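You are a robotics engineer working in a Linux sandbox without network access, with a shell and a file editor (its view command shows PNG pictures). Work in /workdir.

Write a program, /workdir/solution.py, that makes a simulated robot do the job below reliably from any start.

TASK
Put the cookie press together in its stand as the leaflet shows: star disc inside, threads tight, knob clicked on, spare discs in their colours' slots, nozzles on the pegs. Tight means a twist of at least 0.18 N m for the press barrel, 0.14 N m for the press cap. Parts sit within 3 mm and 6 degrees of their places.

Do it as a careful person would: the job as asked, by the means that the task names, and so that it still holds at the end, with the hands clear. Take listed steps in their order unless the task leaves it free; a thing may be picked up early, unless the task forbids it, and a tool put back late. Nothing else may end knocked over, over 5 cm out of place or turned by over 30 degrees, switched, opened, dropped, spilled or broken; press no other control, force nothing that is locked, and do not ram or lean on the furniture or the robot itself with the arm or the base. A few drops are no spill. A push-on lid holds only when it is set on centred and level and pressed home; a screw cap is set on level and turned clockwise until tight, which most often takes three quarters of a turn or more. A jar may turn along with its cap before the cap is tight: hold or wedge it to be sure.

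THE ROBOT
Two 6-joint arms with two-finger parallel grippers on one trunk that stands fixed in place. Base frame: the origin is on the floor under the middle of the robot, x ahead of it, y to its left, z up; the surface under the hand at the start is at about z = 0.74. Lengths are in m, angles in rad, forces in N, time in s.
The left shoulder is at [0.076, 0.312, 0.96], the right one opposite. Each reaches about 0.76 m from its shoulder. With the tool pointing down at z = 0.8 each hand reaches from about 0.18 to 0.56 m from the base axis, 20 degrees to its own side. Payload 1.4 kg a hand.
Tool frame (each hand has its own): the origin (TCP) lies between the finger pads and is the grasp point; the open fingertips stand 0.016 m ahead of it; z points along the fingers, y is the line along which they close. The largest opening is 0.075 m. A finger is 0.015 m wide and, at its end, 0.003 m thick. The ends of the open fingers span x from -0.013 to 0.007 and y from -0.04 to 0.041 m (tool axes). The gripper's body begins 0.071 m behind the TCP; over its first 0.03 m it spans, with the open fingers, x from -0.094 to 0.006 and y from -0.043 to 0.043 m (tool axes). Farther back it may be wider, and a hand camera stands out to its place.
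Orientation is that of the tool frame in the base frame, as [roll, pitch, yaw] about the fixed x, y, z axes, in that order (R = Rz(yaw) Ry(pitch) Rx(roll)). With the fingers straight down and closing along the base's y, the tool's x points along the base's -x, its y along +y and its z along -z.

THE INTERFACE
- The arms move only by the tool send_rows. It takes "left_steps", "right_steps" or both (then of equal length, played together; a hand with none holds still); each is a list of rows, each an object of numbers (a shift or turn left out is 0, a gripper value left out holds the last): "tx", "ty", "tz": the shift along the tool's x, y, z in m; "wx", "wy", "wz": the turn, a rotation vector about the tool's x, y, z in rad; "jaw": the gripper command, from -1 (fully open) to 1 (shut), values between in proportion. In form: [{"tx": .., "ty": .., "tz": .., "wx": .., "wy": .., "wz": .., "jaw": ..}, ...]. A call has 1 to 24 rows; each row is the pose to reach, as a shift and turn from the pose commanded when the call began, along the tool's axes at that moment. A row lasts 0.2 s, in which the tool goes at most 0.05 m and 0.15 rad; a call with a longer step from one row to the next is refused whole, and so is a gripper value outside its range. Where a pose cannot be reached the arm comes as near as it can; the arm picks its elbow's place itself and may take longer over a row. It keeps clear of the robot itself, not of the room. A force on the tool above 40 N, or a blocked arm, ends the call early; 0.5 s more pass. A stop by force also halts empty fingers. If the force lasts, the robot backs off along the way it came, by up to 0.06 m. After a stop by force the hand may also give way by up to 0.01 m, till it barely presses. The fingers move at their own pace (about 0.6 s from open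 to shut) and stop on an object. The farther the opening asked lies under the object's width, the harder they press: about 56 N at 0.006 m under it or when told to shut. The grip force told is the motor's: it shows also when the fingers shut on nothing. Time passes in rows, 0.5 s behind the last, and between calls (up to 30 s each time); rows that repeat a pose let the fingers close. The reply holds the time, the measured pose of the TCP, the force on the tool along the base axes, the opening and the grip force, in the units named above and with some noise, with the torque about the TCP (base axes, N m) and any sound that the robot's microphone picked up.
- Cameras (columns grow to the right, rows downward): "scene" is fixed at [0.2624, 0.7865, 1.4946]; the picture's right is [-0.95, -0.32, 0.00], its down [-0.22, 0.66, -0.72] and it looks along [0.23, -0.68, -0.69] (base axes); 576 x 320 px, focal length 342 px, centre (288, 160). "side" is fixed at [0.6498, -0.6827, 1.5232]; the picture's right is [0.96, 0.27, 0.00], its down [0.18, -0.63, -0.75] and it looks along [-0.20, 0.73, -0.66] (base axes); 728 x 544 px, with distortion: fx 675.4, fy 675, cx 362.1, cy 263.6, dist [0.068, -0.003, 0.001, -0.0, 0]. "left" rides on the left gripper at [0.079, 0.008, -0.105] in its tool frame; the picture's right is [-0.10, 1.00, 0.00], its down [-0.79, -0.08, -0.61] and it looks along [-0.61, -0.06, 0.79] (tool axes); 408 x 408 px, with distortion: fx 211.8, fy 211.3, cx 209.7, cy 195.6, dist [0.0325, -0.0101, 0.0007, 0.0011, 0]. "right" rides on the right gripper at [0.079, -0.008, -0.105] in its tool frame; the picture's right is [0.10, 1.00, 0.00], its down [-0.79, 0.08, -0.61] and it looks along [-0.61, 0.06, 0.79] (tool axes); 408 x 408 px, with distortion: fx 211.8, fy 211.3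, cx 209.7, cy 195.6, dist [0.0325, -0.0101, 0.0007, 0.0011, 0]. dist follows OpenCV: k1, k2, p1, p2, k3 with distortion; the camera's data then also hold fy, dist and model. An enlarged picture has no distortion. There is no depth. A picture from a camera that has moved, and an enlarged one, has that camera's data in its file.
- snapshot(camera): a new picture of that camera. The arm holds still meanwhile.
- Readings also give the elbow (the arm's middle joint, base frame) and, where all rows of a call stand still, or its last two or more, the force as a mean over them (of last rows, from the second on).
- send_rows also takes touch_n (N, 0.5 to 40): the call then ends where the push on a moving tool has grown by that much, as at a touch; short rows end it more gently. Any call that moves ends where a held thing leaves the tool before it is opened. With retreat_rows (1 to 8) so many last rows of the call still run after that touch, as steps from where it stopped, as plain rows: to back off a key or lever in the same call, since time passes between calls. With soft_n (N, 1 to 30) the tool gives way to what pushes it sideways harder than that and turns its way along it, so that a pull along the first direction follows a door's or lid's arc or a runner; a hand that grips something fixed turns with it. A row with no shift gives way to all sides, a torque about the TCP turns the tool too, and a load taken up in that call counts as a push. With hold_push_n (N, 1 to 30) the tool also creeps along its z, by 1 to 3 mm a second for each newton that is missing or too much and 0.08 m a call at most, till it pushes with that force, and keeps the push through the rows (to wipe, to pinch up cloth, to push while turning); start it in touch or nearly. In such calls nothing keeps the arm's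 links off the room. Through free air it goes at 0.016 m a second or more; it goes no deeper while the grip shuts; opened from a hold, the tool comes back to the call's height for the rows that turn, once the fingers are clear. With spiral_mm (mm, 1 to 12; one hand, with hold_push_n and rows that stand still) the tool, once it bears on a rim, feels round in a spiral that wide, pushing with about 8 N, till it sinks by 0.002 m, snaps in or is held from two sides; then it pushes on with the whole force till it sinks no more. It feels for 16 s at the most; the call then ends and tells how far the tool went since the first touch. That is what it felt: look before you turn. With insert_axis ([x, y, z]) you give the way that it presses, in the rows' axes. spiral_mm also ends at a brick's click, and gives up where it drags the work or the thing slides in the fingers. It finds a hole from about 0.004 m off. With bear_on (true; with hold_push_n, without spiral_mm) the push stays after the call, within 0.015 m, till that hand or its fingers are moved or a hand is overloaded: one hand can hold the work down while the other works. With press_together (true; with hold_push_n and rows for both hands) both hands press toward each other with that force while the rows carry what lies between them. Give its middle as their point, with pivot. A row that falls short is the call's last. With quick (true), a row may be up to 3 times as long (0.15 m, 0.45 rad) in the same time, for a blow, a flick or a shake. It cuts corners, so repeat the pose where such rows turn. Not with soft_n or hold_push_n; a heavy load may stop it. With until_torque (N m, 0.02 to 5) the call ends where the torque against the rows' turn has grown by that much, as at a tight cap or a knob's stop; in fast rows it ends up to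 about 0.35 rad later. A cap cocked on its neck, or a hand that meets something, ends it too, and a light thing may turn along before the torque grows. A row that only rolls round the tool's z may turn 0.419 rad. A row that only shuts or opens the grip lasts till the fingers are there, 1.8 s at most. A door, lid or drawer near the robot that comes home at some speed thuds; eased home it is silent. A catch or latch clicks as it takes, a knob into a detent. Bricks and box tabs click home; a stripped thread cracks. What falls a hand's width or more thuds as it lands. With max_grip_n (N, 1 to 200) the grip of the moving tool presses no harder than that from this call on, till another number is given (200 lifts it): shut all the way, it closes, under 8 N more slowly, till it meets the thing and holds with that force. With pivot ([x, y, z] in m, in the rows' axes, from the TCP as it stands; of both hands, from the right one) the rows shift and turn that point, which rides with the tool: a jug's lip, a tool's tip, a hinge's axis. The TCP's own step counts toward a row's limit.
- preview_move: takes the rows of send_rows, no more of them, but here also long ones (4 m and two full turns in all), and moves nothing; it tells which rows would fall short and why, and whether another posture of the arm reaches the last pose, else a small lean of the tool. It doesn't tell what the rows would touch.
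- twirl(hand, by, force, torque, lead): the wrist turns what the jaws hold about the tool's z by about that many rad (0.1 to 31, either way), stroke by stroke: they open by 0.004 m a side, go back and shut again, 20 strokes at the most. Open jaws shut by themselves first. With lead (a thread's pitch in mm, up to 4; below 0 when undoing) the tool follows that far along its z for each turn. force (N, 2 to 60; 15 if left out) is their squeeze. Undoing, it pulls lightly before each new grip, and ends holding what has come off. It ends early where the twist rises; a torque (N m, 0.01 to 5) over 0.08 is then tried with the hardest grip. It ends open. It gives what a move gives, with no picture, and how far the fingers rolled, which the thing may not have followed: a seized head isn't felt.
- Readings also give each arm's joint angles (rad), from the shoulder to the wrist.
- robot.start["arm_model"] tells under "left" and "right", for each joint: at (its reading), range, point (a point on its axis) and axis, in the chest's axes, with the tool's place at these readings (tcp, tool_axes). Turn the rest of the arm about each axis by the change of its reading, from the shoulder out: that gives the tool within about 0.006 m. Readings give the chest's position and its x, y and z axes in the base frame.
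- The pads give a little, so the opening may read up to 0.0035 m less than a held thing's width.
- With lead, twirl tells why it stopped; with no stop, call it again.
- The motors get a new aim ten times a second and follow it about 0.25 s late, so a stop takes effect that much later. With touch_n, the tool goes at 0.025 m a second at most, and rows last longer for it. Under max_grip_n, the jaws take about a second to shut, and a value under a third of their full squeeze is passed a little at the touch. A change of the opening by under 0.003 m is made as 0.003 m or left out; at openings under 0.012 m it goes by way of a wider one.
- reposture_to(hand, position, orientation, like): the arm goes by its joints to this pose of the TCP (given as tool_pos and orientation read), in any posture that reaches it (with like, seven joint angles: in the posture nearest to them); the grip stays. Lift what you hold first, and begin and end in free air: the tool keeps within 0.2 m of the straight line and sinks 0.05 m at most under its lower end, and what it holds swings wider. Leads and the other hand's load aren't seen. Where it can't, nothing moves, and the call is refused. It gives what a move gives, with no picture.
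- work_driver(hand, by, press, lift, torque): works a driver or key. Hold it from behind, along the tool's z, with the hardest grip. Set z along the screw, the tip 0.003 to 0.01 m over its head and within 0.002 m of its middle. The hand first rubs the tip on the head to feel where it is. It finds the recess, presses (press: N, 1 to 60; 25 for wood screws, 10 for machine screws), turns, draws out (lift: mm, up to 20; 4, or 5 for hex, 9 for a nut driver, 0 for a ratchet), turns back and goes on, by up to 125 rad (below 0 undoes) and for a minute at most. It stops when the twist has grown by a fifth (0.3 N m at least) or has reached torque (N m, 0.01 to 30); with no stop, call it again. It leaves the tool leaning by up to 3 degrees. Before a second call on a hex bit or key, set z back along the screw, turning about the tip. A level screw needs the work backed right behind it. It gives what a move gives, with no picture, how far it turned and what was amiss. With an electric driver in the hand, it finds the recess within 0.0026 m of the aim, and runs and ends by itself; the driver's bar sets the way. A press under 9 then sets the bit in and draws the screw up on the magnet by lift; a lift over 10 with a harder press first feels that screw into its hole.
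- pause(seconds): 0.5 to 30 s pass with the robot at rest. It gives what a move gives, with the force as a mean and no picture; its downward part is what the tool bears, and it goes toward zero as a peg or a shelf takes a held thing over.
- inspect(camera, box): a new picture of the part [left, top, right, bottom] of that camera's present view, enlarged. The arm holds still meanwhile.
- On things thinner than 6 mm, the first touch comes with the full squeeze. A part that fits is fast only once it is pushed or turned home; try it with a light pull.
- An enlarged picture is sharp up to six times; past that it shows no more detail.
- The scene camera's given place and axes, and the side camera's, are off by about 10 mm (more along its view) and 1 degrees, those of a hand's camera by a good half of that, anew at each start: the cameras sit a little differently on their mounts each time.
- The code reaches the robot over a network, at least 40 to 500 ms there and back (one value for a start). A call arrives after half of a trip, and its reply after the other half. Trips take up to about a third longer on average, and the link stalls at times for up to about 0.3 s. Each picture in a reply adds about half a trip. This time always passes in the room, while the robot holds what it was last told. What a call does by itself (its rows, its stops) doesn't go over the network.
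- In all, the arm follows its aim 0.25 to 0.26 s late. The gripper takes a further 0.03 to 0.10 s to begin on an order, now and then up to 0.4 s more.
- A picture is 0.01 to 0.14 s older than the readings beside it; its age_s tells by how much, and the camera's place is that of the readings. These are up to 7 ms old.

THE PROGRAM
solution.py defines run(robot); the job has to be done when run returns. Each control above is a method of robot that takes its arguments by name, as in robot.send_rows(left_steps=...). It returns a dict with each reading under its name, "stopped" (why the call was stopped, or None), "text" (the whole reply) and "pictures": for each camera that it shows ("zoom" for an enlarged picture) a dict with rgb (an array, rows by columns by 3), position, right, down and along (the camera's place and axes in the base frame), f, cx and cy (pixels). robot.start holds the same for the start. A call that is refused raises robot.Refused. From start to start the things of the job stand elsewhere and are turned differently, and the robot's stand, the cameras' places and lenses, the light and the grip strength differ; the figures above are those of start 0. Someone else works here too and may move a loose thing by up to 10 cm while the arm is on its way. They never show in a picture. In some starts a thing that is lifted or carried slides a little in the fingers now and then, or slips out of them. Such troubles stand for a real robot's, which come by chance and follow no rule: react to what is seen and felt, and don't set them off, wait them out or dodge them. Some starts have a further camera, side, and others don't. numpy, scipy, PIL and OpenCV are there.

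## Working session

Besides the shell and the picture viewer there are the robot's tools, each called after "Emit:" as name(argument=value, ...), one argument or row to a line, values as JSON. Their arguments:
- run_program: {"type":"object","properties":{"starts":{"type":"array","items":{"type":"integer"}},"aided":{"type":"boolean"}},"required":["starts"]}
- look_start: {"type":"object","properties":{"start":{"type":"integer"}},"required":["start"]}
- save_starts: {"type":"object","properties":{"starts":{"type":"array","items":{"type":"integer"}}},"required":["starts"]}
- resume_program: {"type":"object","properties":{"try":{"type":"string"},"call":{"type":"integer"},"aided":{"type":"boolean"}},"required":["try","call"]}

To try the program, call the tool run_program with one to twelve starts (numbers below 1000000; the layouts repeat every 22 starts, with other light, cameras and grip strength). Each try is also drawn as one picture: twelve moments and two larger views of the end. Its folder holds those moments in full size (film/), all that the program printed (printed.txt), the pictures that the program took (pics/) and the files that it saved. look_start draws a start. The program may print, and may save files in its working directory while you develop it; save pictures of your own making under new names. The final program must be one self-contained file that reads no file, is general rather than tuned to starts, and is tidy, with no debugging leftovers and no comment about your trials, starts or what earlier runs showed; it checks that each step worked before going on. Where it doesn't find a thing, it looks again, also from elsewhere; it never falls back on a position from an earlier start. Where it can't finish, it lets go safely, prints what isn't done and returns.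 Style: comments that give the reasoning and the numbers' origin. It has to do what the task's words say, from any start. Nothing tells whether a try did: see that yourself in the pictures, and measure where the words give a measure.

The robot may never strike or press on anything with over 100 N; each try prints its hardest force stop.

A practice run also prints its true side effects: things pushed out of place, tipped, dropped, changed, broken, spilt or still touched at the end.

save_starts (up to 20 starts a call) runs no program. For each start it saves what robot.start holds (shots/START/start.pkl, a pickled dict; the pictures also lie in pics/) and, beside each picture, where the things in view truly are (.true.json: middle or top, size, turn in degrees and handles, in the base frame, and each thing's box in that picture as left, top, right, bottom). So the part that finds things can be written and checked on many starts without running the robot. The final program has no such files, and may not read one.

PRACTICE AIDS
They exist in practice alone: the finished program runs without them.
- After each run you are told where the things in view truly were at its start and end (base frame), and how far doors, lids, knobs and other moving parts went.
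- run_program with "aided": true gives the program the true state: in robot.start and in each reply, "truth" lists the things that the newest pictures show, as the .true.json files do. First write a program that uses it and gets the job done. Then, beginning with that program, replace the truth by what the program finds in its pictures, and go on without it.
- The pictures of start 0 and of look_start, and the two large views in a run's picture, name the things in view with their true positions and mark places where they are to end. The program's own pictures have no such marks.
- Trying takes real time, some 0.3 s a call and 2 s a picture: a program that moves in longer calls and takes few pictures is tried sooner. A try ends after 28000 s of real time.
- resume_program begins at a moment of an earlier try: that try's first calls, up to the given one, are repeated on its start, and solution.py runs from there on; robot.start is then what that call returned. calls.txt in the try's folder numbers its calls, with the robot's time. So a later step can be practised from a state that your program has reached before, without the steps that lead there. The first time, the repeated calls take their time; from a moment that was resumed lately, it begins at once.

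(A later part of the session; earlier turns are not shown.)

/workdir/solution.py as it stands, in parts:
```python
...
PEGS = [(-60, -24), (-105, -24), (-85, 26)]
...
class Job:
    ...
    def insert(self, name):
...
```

Emit:
run_program(
  starts=[200,201,202,203,204,205,206,207],
)

```text
start 200: the program ran to its end; ended at 1659 s after 1353 calls; force stops 0; side effects: none; picture: runs/050_start200/film.png
truly, at the start (base frame, m): cookie press stand middle [0.438, 0.05, 0.756], turned 15.0 degrees; six-sided press ring middle [0.473, 0.302, 0.76], turned 96.0 degrees; star disc middle [0.451, -0.26, 0.761], turned 102.0 degrees; heart disc middle [0.501, -0.263, 0.773], turned 82.0 degrees; flower disc middle [0.58, -0.274, 0.773], turned 82.0 degrees; bar disc middle [0.541, -0.269, 0.773], turned 82.0 degrees; press plunger middle [0.624, -0.146, 0.806], turned 73.0 degrees; icing nozzle middle [0.48, 0.369, 0.771], turned -22.0 degrees; icing nozzle middle [0.58, 0.341, 0.771], turned 66.0 degrees; icing nozzle middle [0.525, 0.404, 0.771], turned 84.0 degrees; press barrel middle [0.622, 0.409, 0.774], turned 163.0 degrees; press cap middle [0.583, 0.272, 0.758], turned -86.0 degrees; press knob middle [0.614, -0.302, 0.763], turned 90.0 degrees; plain drying board middle [0.537, 0.353, 0.745], turned -96.0 degrees; striped tea towel middle [0.57, -0.43, 0.763], its own corners [[0.57, -0.462, 0.741], [0.68, -0.37, 0.749], [0.567, -0.375, 0.779], [0.414, -0.519, 0.741]], 21% lying open
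truly, at the end (base frame, m): cookie press stand middle [0.438, 0.05, 0.756], turned 15.0 degrees; six-sided press ring middle [0.438, 0.05, 0.768], turned 71.0 degrees; star disc middle [0.438, 0.049, 0.762], turned 163.0 degrees; heart disc middle [0.514, 0.105, 0.781], turned 16.0 degrees; flower disc middle [0.524, 0.073, 0.781], turned -164.0 degrees; bar disc middle [0.531, 0.041, 0.782], turned 16.0 degrees; press plunger middle [0.437, 0.05, 0.819], turned 98.0 degrees; icing nozzle middle [0.348, 0.055, 0.779], turned -102.0 degrees; icing nozzle middle [0.342, 0.002, 0.779], turned -32.0 degrees; icing nozzle middle [0.385, 0.013, 0.779], turned 26.0 degrees; press barrel middle [0.438, 0.05, 0.805], turned 71.0 degrees; press cap middle [0.438, 0.05, 0.844], turned -131.0 degrees; press knob middle [0.437, 0.05, 0.877], turned 140.0 degrees; plain drying board middle [0.537, 0.353, 0.745], turned -96.0 degrees; striped tea towel middle [0.57, -0.43, 0.763], its own corners [[0.57, -0.462, 0.741], [0.68, -0.37, 0.749], [0.567, -0.375, 0.779], [0.414, -0.519, 0.741]], 21% lying open; slotted drying board middle [0.528, -0.212, 0.752], turned -98.0 degrees
Setback: the left arm was stopped: out of reach
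As last measured: red disc 0.5 mm 1 deg, blue disc 0.6 mm 2 deg, green disc 0.7 mm 1 deg, first nozzle 1.4 mm 0 deg, second nozzle 1.5 mm 1 deg, third nozzle 1.3 mm 0 deg, ring 1.2 mm 0 deg, star disc 1.4 mm 2 deg, barrel 0.1 mm 0 deg, barrel's twist 0.65 N m, plunger 0.5 mm 0 deg, cap 0.3 mm 0 deg, cap's twist 0.50 N m, knob 0.7 mm 0 deg
The cookie press is put together.

start 201: the program ran to its end; ended at 1823 s after 1380 calls; force stops 0; side effects: none; picture: runs/050_start201/film.png
truly, at the start (base frame, m): cookie press stand middle [0.501, 0.12, 0.756], turned -27.0 degrees; six-sided press ring middle [0.478, 0.355, 0.76], turned -140.0 degrees; star disc middle [0.474, -0.235, 0.761], turned 114.0 degrees; heart disc middle [0.523, -0.229, 0.773], turned 94.0 degrees; flower disc middle [0.603, -0.224, 0.773], turned 94.0 degrees; bar disc middle [0.563, -0.226, 0.773], turned 94.0 degrees; press plunger middle [0.335, -0.087, 0.753], turned 106.0 degrees; icing nozzle middle [0.676, 0.383, 0.75], turned 128.0 degrees; icing nozzle middle [0.545, 0.451, 0.771], turned 3.0 degrees; icing nozzle middle [0.437, 0.441, 0.771], turned -34.0 degrees; press barrel middle [0.608, 0.451, 0.774], turned -130.0 degrees; press cap middle [0.576, 0.293, 0.756], turned -164.0 degrees; press knob middle [0.517, -0.11, 0.763], turned -125.0 degrees; striped tea towel middle [0.57, -0.38, 0.763], its own corners [[0.57, -0.412, 0.741], [0.68, -0.32, 0.749], [0.567, -0.325, 0.779], [0.414, -0.469, 0.741]], 21% lying open; plain drying board middle [0.509, 0.408, 0.745], turned -100.0 degrees; slotted drying board middle [0.54, -0.173, 0.752], turned -86.0 degrees
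truly, at the end (base frame, m): cookie press stand middle [0.501, 0.12, 0.756], turned -27.0 degrees; six-sided press ring middle [0.501, 0.12, 0.768], turned 150.0 degrees; star disc middle [0.501, 0.12, 0.762], turned 113.0 degrees; heart disc middle [0.594, 0.109, 0.782], turned 153.0 degrees; flower disc middle [0.578, 0.08, 0.782], turned -27.0 degrees; bar disc middle [0.564, 0.049, 0.782], turned 153.0 degrees; press plunger middle [0.501, 0.12, 0.819], turned 98.0 degrees; icing nozzle middle [0.436, 0.181, 0.779], turned -37.0 degrees; icing nozzle middle [0.395, 0.146, 0.779], turned -9.0 degrees; icing nozzle middle [0.435, 0.125, 0.779], turned -86.0 degrees; press barrel middle [0.501, 0.12, 0.805], turned 71.0 degrees; press cap middle [0.501, 0.12, 0.844], turned -139.0 degrees; press knob middle [0.502, 0.12, 0.877], turned -98.0 degrees; plain drying board middle [0.509, 0.408, 0.745], turned -100.0 degrees; striped tea towel middle [0.57, -0.38, 0.763], its own corners [[0.57, -0.412, 0.741], [0.68, -0.32, 0.749], [0.567, -0.325, 0.779], [0.414, -0.469, 0.741]], 21% lying open
As last measured: red disc 0.5 mm 1 deg, blue disc 0.9 mm 0 deg, green disc 0.9 mm 1 deg, first nozzle 1.3 mm 0 deg, second nozzle 0.9 mm 0 deg, third nozzle 1.1 mm 1 deg, ring 0.7 mm 1 deg, star disc 0.3 mm 0 deg, barrel 0.3 mm 0 deg, barrel's twist 0.63 N m, plunger 2.2 mm 1 deg, cap 0.4 mm 0 deg, cap's twist 0.41 N m, knob 1.2 mm 1 deg
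The cookie press is put together.

start 202: the program ran to its end; ended at 1427 s after 1406 calls; force stops 0; side effects: none; picture: runs/050_start202/film.png
truly, at the start (base frame, m): cookie press stand middle [0.456, 0.11, 0.756], turned -52.0 degrees; six-sided press ring middle [0.484, 0.331, 0.76], turned 102.0 degrees; star disc middle [0.426, -0.216, 0.761], turned 109.0 degrees; heart disc middle [0.476, -0.213, 0.773], turned 89.0 degrees; flower disc middle [0.556, -0.214, 0.773], turned 89.0 degrees; bar disc middle [0.516, -0.214, 0.773], turned 89.0 degrees; press plunger middle [0.579, -0.113, 0.806], turned 116.0 degrees; icing nozzle middle [0.544, 0.445, 0.771], turned 28.0 degrees; icing nozzle middle [0.514, 0.492, 0.771], turned -177.0 degrees; icing nozzle middle [0.369, 0.423, 0.75], turned 91.0 degrees; press barrel middle [0.624, 0.425, 0.774], turned -136.0 degrees; press cap middle [0.602, 0.312, 0.758], turned 53.0 degrees; press knob middle [0.48, -0.106, 0.763], turned -137.0 degrees; slotted drying board middle [0.497, -0.158, 0.752], turned -91.0 degrees; plain drying board middle [0.542, 0.388, 0.745], turned -90.0 degrees; striped tea towel middle [0.57, -0.38, 0.763], its own corners [[0.57, -0.412, 0.741], [0.68, -0.32, 0.749], [0.567, -0.325, 0.779], [0.414, -0.469, 0.741]], 21% lying open
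truly, at the end (base frame, m): cookie press stand middle [0.456, 0.11, 0.756], turned -52.0 degrees; six-sided press ring middle [0.456, 0.11, 0.768], turned 65.0 degrees; star disc middle [0.455, 0.11, 0.762], turned -167.0 degrees; heart disc middle [0.536, 0.063, 0.782], turned 128.0 degrees; flower disc middle [0.51, 0.041, 0.782], turned 129.0 degrees; bar disc middle [0.484, 0.021, 0.782], turned 128.0 degrees; press plunger middle [0.456, 0.11, 0.819], turned 135.0 degrees; icing nozzle middle [0.371, 0.178, 0.779], turned 68.0 degrees; icing nozzle middle [0.399, 0.143, 0.779], turned 166.0 degrees; icing nozzle middle [0.424, 0.193, 0.779], turned -128.0 degrees; press barrel middle [0.456, 0.11, 0.805], turned 4.0 degrees; press cap middle [0.456, 0.11, 0.844], turned 2.0 degrees; press knob middle [0.456, 0.11, 0.877], turned -114.0 degrees; plain drying board middle [0.542, 0.388, 0.745], turned -90.0 degrees; striped tea towel middle [0.57, -0.38, 0.763], its own corners [[0.57, -0.412, 0.741], [0.68, -0.32, 0.749], [0.567, -0.325, 0.779], [0.414, -0.469, 0.741]], 21% lying open
Setback: the barrel does not go in
As last measured: red disc 0.8 mm 1 deg, blue disc 0.2 mm 0 deg, green disc 0.8 mm 1 deg, first nozzle 1.1 mm 0 deg, second nozzle 1.5 mm 1 deg, third nozzle 1.0 mm 1 deg, ring 0.8 mm 0 deg, star disc 0.6 mm 1 deg, barrel 0.3 mm 0 deg, barrel's twist 0.53 N m, plunger 0.5 mm 0 deg, cap 0.5 mm 1 deg, cap's twist 0.51 N m, knob 0.6 mm 0 deg
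The cookie press is put together.

start 203: the program ran to its end; ended at 1626 s after 1404 calls; force stops 0; side effects: none; picture: runs/050_start203/film.png
truly, at the start (base frame, m): cookie press stand middle [0.48, -0.015, 0.756], turned -163.0 degrees; six-sided press ring middle [0.47, 0.237, 0.76], turned 102.0 degrees; star disc middle [0.413, -0.325, 0.761], turned 111.0 degrees; heart disc middle [0.463, -0.321, 0.773], turned 91.0 degrees; flower disc middle [0.543, -0.32, 0.773], turned 91.0 degrees; bar disc middle [0.503, -0.321, 0.773], turned 91.0 degrees; press plunger middle [0.449, -0.222, 0.806], turned -162.0 degrees; icing nozzle middle [0.487, 0.363, 0.771], turned -143.0 degrees; icing nozzle middle [0.449, 0.309, 0.771], turned -135.0 degrees; icing nozzle middle [0.657, 0.237, 0.75], turned -101.0 degrees; press barrel middle [0.604, 0.406, 0.773], turned 88.0 degrees; press cap middle [0.624, 0.326, 0.758], turned 13.0 degrees; press knob middle [0.586, -0.359, 0.763], turned 39.0 degrees; plain drying board middle [0.528, 0.295, 0.745], turned -90.0 degrees; striped tea towel middle [0.57, -0.48, 0.763], its own corners [[0.57, -0.512, 0.741], [0.68, -0.42, 0.749], [0.567, -0.425, 0.779], [0.414, -0.569, 0.741]], 21% lying open; slotted drying board middle [0.482, -0.266, 0.752], turned -89.0 degrees
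truly, at the end (base frame, m): cookie press stand middle [0.48, -0.015, 0.756], turned -163.0 degrees; six-sided press ring middle [0.48, -0.015, 0.768], turned 73.0 degrees; star disc middle [0.481, -0.015, 0.762], turned -34.0 degrees; heart disc middle [0.403, -0.073, 0.782], turned -163.0 degrees; flower disc middle [0.395, -0.041, 0.782], turned 17.0 degrees; bar disc middle [0.387, -0.009, 0.782], turned -163.0 degrees; press plunger middle [0.479, -0.015, 0.819], turned -112.0 degrees; icing nozzle middle [0.573, 0.037, 0.779], turned -172.0 degrees; icing nozzle middle [0.53, 0.026, 0.779], turned -125.0 degrees; icing nozzle middle [0.57, -0.017, 0.779], turned -141.0 degrees; press barrel middle [0.48, -0.015, 0.805], turned 115.0 degrees; press cap middle [0.48, -0.015, 0.844], turned 10.0 degrees; press knob middle [0.479, -0.015, 0.877], turned 80.0 degrees; slotted drying board middle [0.482, -0.266, 0.752], turned -89.0 degrees; striped tea towel middle [0.57, -0.48, 0.763], its own corners [[0.57, -0.512, 0.741], [0.68, -0.42, 0.749], [0.567, -0.425, 0.779], [0.414, -0.569, 0.741]], 21% lying open; plain drying board middle [0.528, 0.295, 0.745], turned -90.0 degrees
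As last measured: red disc 2.4 mm 0 deg, blue disc 0.6 mm 1 deg, green disc 1.1 mm 1 deg, first nozzle 1.4 mm 0 deg, second nozzle 1.6 mm 0 deg, third nozzle 0.8 mm 0 deg, ring 0.3 mm 1 deg, star disc 2.2 mm 2 deg, barrel 0.2 mm 0 deg, barrel's twist 0.66 N m, plunger 1.0 mm 0 deg, cap 0.2 mm 0 deg, cap's twist 0.33 N m, knob 0.6 mm 0 deg
The cookie press is put together.

start 204: the program ran to its end; ended at 1882 s after 1690 calls; force stops 0; side effects: none; picture: runs/050_start204/film.png
truly, at the start (base frame, m): cookie press stand middle [0.57, 0.171, 0.756], turned 104.0 degrees; six-sided press ring middle [0.448, 0.429, 0.76], turned 81.0 degrees; star disc middle [0.437, -0.19, 0.761], turned 117.0 degrees; heart disc middle [0.486, -0.181, 0.773], turned 97.0 degrees; flower disc middle [0.565, -0.171, 0.773], turned 97.0 degrees; bar disc middle [0.526, -0.176, 0.773], turned 97.0 degrees; press plunger middle [0.706, -0.165, 0.753], turned -88.0 degrees; icing nozzle middle [0.429, 0.496, 0.771], turned -162.0 degrees; icing nozzle middle [0.521, 0.551, 0.771], turned 43.0 degrees; icing nozzle middle [0.512, 0.504, 0.771], turned 89.0 degrees; press barrel middle [0.631, 0.517, 0.774], turned -156.0 degrees; press cap middle [0.552, 0.428, 0.758], turned -35.0 degrees; press knob middle [0.45, -0.098, 0.763], turned 52.0 degrees; striped tea towel middle [0.57, -0.33, 0.763], its own corners [[0.57, -0.362, 0.741], [0.68, -0.27, 0.749], [0.567, -0.275, 0.779], [0.414, -0.419, 0.741]], 21% lying open; plain drying board middle [0.529, 0.453, 0.745], turned -91.0 degrees; slotted drying board middle [0.499, -0.124, 0.752], turned -83.0 degrees
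truly, at the end (base frame, m): cookie press stand middle [0.57, 0.171, 0.756], turned 104.0 degrees; six-sided press ring middle [0.57, 0.171, 0.768], turned 41.0 degrees; star disc middle [0.569, 0.17, 0.762], turned 133.0 degrees; heart disc middle [0.516, 0.248, 0.782], turned 104.0 degrees; flower disc middle [0.547, 0.256, 0.782], turned -76.0 degrees; bar disc middle [0.579, 0.265, 0.782], turned 105.0 degrees; press plunger middle [0.57, 0.171, 0.82], turned -165.0 degrees; icing nozzle middle [0.608, 0.119, 0.779], turned -173.0 degrees; icing nozzle middle [0.62, 0.075, 0.779], turned 13.0 degrees; icing nozzle middle [0.566, 0.081, 0.779], turned 39.0 degrees; press barrel middle [0.57, 0.171, 0.805], turned 153.0 degrees; press cap middle [0.57, 0.171, 0.844], turned -71.0 degrees; press knob middle [0.571, 0.171, 0.877], turned 71.0 degrees; plain drying board middle [0.529, 0.453, 0.745], turned -91.0 degrees; striped tea towel middle [0.57, -0.33, 0.763], its own corners [[0.57, -0.362, 0.741], [0.68, -0.27, 0.749], [0.567, -0.275, 0.779], [0.414, -0.419, 0.741]], 21% lying open
Setback: the green disc does not sit right
Setback: the blue disc has shifted
As last measured: red disc 0.3 mm 0 deg, blue disc 0.6 mm 1 deg, green disc 1.9 mm 1 deg, first nozzle 0.2 mm 0 deg, second nozzle 0.9 mm 0 deg, third nozzle 0.5 mm 0 deg, ring 0.6 mm 1 deg, star disc 0.7 mm 0 deg, barrel 0.3 mm 0 deg, barrel's twist 0.60 N m, plunger 0.4 mm 1 deg, cap 0.4 mm 0 deg, cap's twist 0.48 N m, knob 1.4 mm 0 deg
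The cookie press is put together.

start 205: the program ran to its end; ended at 1393 s after 1318 calls; force stops 0; side effects: none; picture: runs/050_start205/film.png
truly, at the start (base frame, m): cookie press stand middle [0.519, 0.092, 0.756], turned 142.0 degrees; six-sided press ring middle [0.427, 0.298, 0.76], turned -156.0 degrees; star disc middle [0.475, -0.267, 0.761], turned 114.0 degrees; heart disc middle [0.524, -0.26, 0.773], turned 94.0 degrees; flower disc middle [0.604, -0.255, 0.773], turned 94.0 degrees; bar disc middle [0.564, -0.258, 0.773], turned 94.0 degrees; press plunger middle [0.634, -0.106, 0.806], turned 5.0 degrees; icing nozzle middle [0.439, 0.513, 0.75], turned 167.0 degrees; icing nozzle middle [0.427, 0.398, 0.771], turned 4.0 degrees; icing nozzle middle [0.527, 0.427, 0.771], turned 96.0 degrees; press barrel middle [0.613, 0.437, 0.774], turned -165.0 degrees; press cap middle [0.581, 0.316, 0.758], turned -41.0 degrees; press knob middle [0.429, -0.037, 0.753], turned 71.0 degrees; plain drying board middle [0.528, 0.345, 0.745], turned -90.0 degrees; striped tea towel middle [0.57, -0.43, 0.763], its own corners [[0.57, -0.462, 0.741], [0.68, -0.37, 0.749], [0.567, -0.375, 0.779], [0.414, -0.519, 0.741]], 21% lying open; slotted drying board middle [0.541, -0.204, 0.752], turned -86.0 degrees
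truly, at the end (base frame, m): cookie press stand middle [0.519, 0.092, 0.756], turned 142.0 degrees; six-sided press ring middle [0.519, 0.092, 0.768], turned 139.0 degrees; star disc middle [0.52, 0.092, 0.762], turned 110.0 degrees; heart disc middle [0.429, 0.12, 0.782], turned 142.0 degrees; flower disc middle [0.449, 0.146, 0.782], turned 142.0 degrees; bar disc middle [0.47, 0.173, 0.782], turned 143.0 degrees; press plunger middle [0.519, 0.092, 0.819], turned 22.0 degrees; icing nozzle middle [0.57, 0.018, 0.779], turned 87.0 degrees; icing nozzle middle [0.582, 0.074, 0.779], turned -79.0 degrees; icing nozzle middle [0.617, 0.046, 0.779], turned 76.0 degrees; press barrel middle [0.519, 0.092, 0.805], turned 122.0 degrees; press cap middle [0.519, 0.092, 0.844], turned -54.0 degrees; press knob middle [0.519, 0.092, 0.877], turned -174.0 degrees; plain drying board middle [0.528, 0.345, 0.745], turned -90.0 degrees; striped tea towel middle [0.57, -0.43, 0.763], its own corners [[0.57, -0.462, 0.741], [0.68, -0.37, 0.749], [0.567, -0.375, 0.779], [0.414, -0.519, 0.741]], 21% lying open
As last measured: red disc 0.1 mm 0 deg, blue disc 0.3 mm 0 deg, green disc 0.6 mm 1 deg, first nozzle 1.1 mm 0 deg, second nozzle 0.2 mm 0 deg, third nozzle 0.8 mm 0 deg, ring 1.0 mm 1 deg, star disc 0.7 mm 0 deg, barrel 0.3 mm 0 deg, barrel's twist 0.53 N m, plunger 0.4 mm 1 deg, cap 0.7 mm 1 deg, cap's twist 0.29 N m, knob 0.4 mm 0 deg
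The cookie press is put together.

start 206: the program ran to its end; ended at 1642 s after 1293 calls; force stops 0; side effects: none; picture: runs/050_start206/film.png
truly, at the start (base frame, m): cookie press stand middle [0.547, 0.058, 0.756], turned 135.0 degrees; six-sided press ring middle [0.549, 0.25, 0.76], turned 95.0 degrees; star disc middle [0.501, -0.288, 0.761], turned 113.0 degrees; heart disc middle [0.551, -0.282, 0.773], turned 93.0 degrees; flower disc middle [0.631, -0.278, 0.773], turned 93.0 degrees; bar disc middle [0.591, -0.28, 0.773], turned 93.0 degrees; press plunger middle [0.496, -0.181, 0.806], turned 87.0 degrees; icing nozzle middle [0.448, 0.408, 0.771], turned 103.0 degrees; icing nozzle middle [0.544, 0.336, 0.771], turned 55.0 degrees; icing nozzle middle [0.504, 0.395, 0.771], turned 103.0 degrees; press barrel middle [0.561, 0.43, 0.774], turned -78.0 degrees; press cap middle [0.63, 0.323, 0.758], turned 172.0 degrees; press knob middle [0.564, -0.197, 0.763], turned -118.0 degrees; plain drying board middle [0.533, 0.35, 0.745], turned -77.0 degrees; striped tea towel middle [0.57, -0.43, 0.763], its own corners [[0.57, -0.462, 0.741], [0.68, -0.37, 0.749], [0.567, -0.375, 0.779], [0.414, -0.519, 0.741]], 21% lying open
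truly, at the end (base frame, m): cookie press stand middle [0.547, 0.058, 0.756], turned 135.0 degrees; six-sided press ring middle [0.547, 0.058, 0.768], turned 72.0 degrees; star disc middle [0.547, 0.058, 0.762], turned 96.0 degrees; heart disc middle [0.46, 0.098, 0.781], turned 136.0 degrees; flower disc middle [0.484, 0.121, 0.781], turned 135.0 degrees; bar disc middle [0.508, 0.144, 0.781], turned 136.0 degrees; press plunger middle [0.547, 0.059, 0.819], turned 122.0 degrees; icing nozzle middle [0.638, 0.001, 0.779], turned 103.0 degrees; icing nozzle middle [0.605, 0.032, 0.779], turned 48.0 degrees; icing nozzle middle [0.588, -0.02, 0.779], turned 45.0 degrees; press barrel middle [0.547, 0.058, 0.805], turned 48.0 degrees; press cap middle [0.547, 0.058, 0.844], turned 166.0 degrees; press knob middle [0.547, 0.059, 0.877], turned -98.0 degrees; plain drying board middle [0.533, 0.35, 0.745], turned -77.0 degrees; striped tea towel middle [0.57, -0.43, 0.763], its own corners [[0.57, -0.462, 0.741], [0.68, -0.37, 0.749], [0.567, -0.375, 0.779], [0.414, -0.519, 0.741]], 21% lying open
As last measured: red disc 1.0 mm 1 deg, blue disc 0.7 mm 0 deg, green disc 0.6 mm 1 deg, first nozzle 1.4 mm 0 deg, second nozzle 0.4 mm 0 deg, third nozzle 0.9 mm 1 deg, ring 0.4 mm 0 deg, star disc 0.2 mm 1 deg, barrel 0.1 mm 0 deg, barrel's twist 0.51 N m, plunger 0.3 mm 0 deg, cap 0.4 mm 0 deg, cap's twist 0.53 N m, knob 1.3 mm 1 deg
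The cookie press is put together.

start 207: the program ran to its end; ended at 1621 s after 1405 calls; force stops 0; side effects: none; picture: runs/050_start207/film.png
truly, at the start (base frame, m): cookie press stand middle [0.461, 0.074, 0.756], turned 29.0 degrees; six-sided press ring middle [0.457, 0.293, 0.76], turned 105.0 degrees; star disc middle [0.446, -0.293, 0.761], turned 114.0 degrees; heart disc middle [0.496, -0.287, 0.773], turned 94.0 degrees; flower disc middle [0.576, -0.282, 0.773], turned 94.0 degrees; bar disc middle [0.536, -0.284, 0.773], turned 94.0 degrees; press plunger middle [0.464, -0.047, 0.753], turned -178.0 degrees; icing nozzle middle [0.438, 0.425, 0.771], turned 93.0 degrees; icing nozzle middle [0.419, 0.374, 0.771], turned 121.0 degrees; icing nozzle middle [0.497, 0.45, 0.771], turned -71.0 degrees; press barrel middle [0.54, 0.386, 0.774], turned -121.0 degrees; press cap middle [0.578, 0.264, 0.758], turned -83.0 degrees; press knob middle [0.57, -0.176, 0.763], turned 4.0 degrees; plain drying board middle [0.512, 0.355, 0.745], turned -87.0 degrees; striped tea towel middle [0.57, -0.43, 0.763], its own corners [[0.57, -0.462, 0.741], [0.68, -0.37, 0.749], [0.567, -0.375, 0.779], [0.414, -0.519, 0.741]], 21% lying open; slotted drying board middle [0.512, -0.231, 0.752], turned -86.0 degrees
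truly, at the end (base frame, m): cookie press stand middle [0.461, 0.074, 0.756], turned 29.0 degrees; six-sided press ring middle [0.461, 0.074, 0.768], turned 86.0 degrees; star disc middle [0.462, 0.075, 0.762], turned 171.0 degrees; heart disc middle [0.522, 0.145, 0.782], turned 29.0 degrees; flower disc middle [0.539, 0.118, 0.782], turned 29.0 degrees; bar disc middle [0.553, 0.087, 0.782], turned 29.0 degrees; press plunger middle [0.461, 0.074, 0.819], turned -49.0 degrees; icing nozzle middle [0.421, 0.023, 0.779], turned 43.0 degrees; icing nozzle middle [0.374, 0.057, 0.779], turned 36.0 degrees; icing nozzle middle [0.38, 0.002, 0.779], turned -114.0 degrees; press barrel middle [0.461, 0.074, 0.805], turned 47.0 degrees; press cap middle [0.461, 0.074, 0.844], turned -103.0 degrees; press knob middle [0.462, 0.075, 0.877], turned 38.0 degrees; plain drying board middle [0.512, 0.354, 0.745], turned -87.0 degrees; striped tea towel middle [0.57, -0.43, 0.763], its own corners [[0.57, -0.462, 0.741], [0.68, -0.37, 0.749], [0.567, -0.375, 0.779], [0.414, -0.519, 0.741]], 21% lying open; slotted drying board middle [0.51, -0.231, 0.752], turned -87.0 degrees
As last measured: red disc 0.7 mm 1 deg, blue disc 1.9 mm 1 deg, green disc 0.9 mm 1 deg, first nozzle 0.8 mm 0 deg, second nozzle 0.9 mm 1 deg, third nozzle 1.1 mm 0 deg, ring 0.5 mm 0 deg, star disc 0.5 mm 1 deg, barrel 0.1 mm 0 deg, barrel's twist 0.72 N m, plunger 0.5 mm 0 deg, cap 0.2 mm 0 deg, cap's twist 0.69 N m, knob 0.8 mm 1 deg
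The cookie press is put together.
```

```bash
cd /workdir; ls runs/050_start200; cat dev/endpics.py | head -20; grep -n "^PEGS" solution.py; cat > dev/chk.py <<'EOF'
import numpy as np,sys
sys.path.insert(0,'/workdir')
from final_050 import PEGS
def chk(no,stand,yaw,discs,nozzles,press):
    c,s=np.cos(np.radians(yaw)),np.sin(np.radians(yaw));R=np.array([[c,-s],[s,c]])
    loc=lambda p:(np.array(p,float).reshape(-1,2)-stand)@R
    d=np.linalg.norm(loc(discs)-[(88,33),(88,0),(88,-33)],axis=1)
    n=np.linalg.norm(loc(nozzles)[:,None]-np.array(PEGS),axis=2).min(0)
    print(no,'discs',d.round(1),'nozzles',n.round(1),'press max',np.linalg.norm(loc(press),axis=1).max().round(1))
EOF
cd dev; python3 - <<'EOF'
from chk import chk
chk(200,(438,50),15,[514,105,524,73,531,41],[348,55,342,2,385,13],[438,49,437,50])
chk(201,(501,120),-27,[594,109,578,80,564,49],[436,181,395,146,435,125],[502,120])
chk(202,(456,110),-52,[536,63,510,41,484,21],[371,178,399,143,424,193],[455,110])
chk(203,(480,-15),-163,[403,-73,395,-41,387,-9],[573,37,530,26,570,-17],[481,-15,479,-15])
chk(204,(570,171),104,[516,248,547,256,579,265],[608,119,620,75,566,81],[569,170,571,171])
chk(205,(519,92),142,[429,120,449,146,470,173],[570,18,582,74,617,46],[520,92])
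chk(206,(547,58),135,[460,98,484,121,508,144],[638,1,605,32,588,-20],[547,59])
chk(207,(461,74),29,[522,145,539,118,553,87],[421,23,374,57,380,2],[462,75])
EOF
python3 endpics.py 50 200 201 202 203 204 205 206 207
```

```text
calls.txt
film
film.png
pics
printed.txt
solution.py
"""endpics.py RUN: the press in the last close-ups of each try"""
import sys,glob,json,cv2,numpy as np,os
ims=[]
for d in sorted(glob.glob(f'/workdir/runs/{int(sys.argv[1]):03d}_*')):
    fs=sorted(glob.glob(d+'/pics/*zoom.png'),key=lambda f:int(os.path.basename(f).split('_')[0]))
    for k in map(int,sys.argv[2:]):
        im=cv2.resize(cv2.imread(fs[-k]),(370,370),interpolation=cv2.INTER_AREA);cv2.putText(im,d.split('start')[1],(5,25),0,.8,(0,0,255),2);ims.append(im)
ims+=[ims[0]*0]*(-len(ims)%4)
cv2.imwrite('/workdir/dev/m.png',np.vstack([np.hstack(ims[i:i+4]) for i in range(0,len(ims),4)]))
354:PEGS = [(-60, -24), (-105, -24), (-85, 26)]
200 discs [0.6 1.  0.6] nozzles [2.1 2.5 2.2] press max 1.0
201 discs [0.6 1.4 1.7] nozzles [1.9 1.6 1.3] press max 1.0
202 discs [2.  0.4 0.7] nozzles [1.3 1.4 0.2] press max 1.0
203 discs [2.6 0.9 0.8] nozzles [0.6 1.7 2.3] press max 1.0
204 discs [0.8 1.8 1.8] nozzles [0.5 1.3 1.4] press max 1.4
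205 discs [0.4 0.7 0.8] nozzles [0.9 0.6 1.2] press max 1.0
206 discs [1.8 1.1 0.5] nozzles [1.5 0.4 0.9] press max 1.0
207 discs [0.5 1.7 1.3] nozzles [1.2 0.8 1.5] press max 1.4
```

```bash
cd /workdir; ls runs/050_start200/film | tail -4; python3 - <<'EOF'
import glob,cv2,numpy as np
ims=[]
for d in sorted(glob.glob('/workdir/runs/050_*')):
    im=cv2.imread(d+'/film.png');print(im.shape,end=' ')
    f=sorted(glob.glob(d+'/film/*.png')+glob.glob(d+'/film/*.jpg'))[-1]
    im=cv2.imread(f);im=cv2.resize(im,(480,int(480*im.shape[0]/im.shape[1])),interpolation=cv2.INTER_AREA);im=cv2.copyMakeBorder(im,0,max(0,360-im.shape[0]),0,0,0)[:360]
    cv2.putText(im,d.split('start')[1],(5,25),0,.8,(0,0,255),2);ims.append(im)
cv2.imwrite('dev/m.png',np.vstack([np.hstack(ims[i:i+4]) for i in (0,4)]))
EOF
```

```text
08_1029s.png
09_1203s.png
10_1482s.png
11_1659s.png
(1000, 1280, 3) (1000, 1280, 3) (1000, 1280, 3) (1000, 1280, 3) (1000, 1280, 3) (1000, 1280, 3) (1000, 1280, 3) (1000, 1280, 3) 
```

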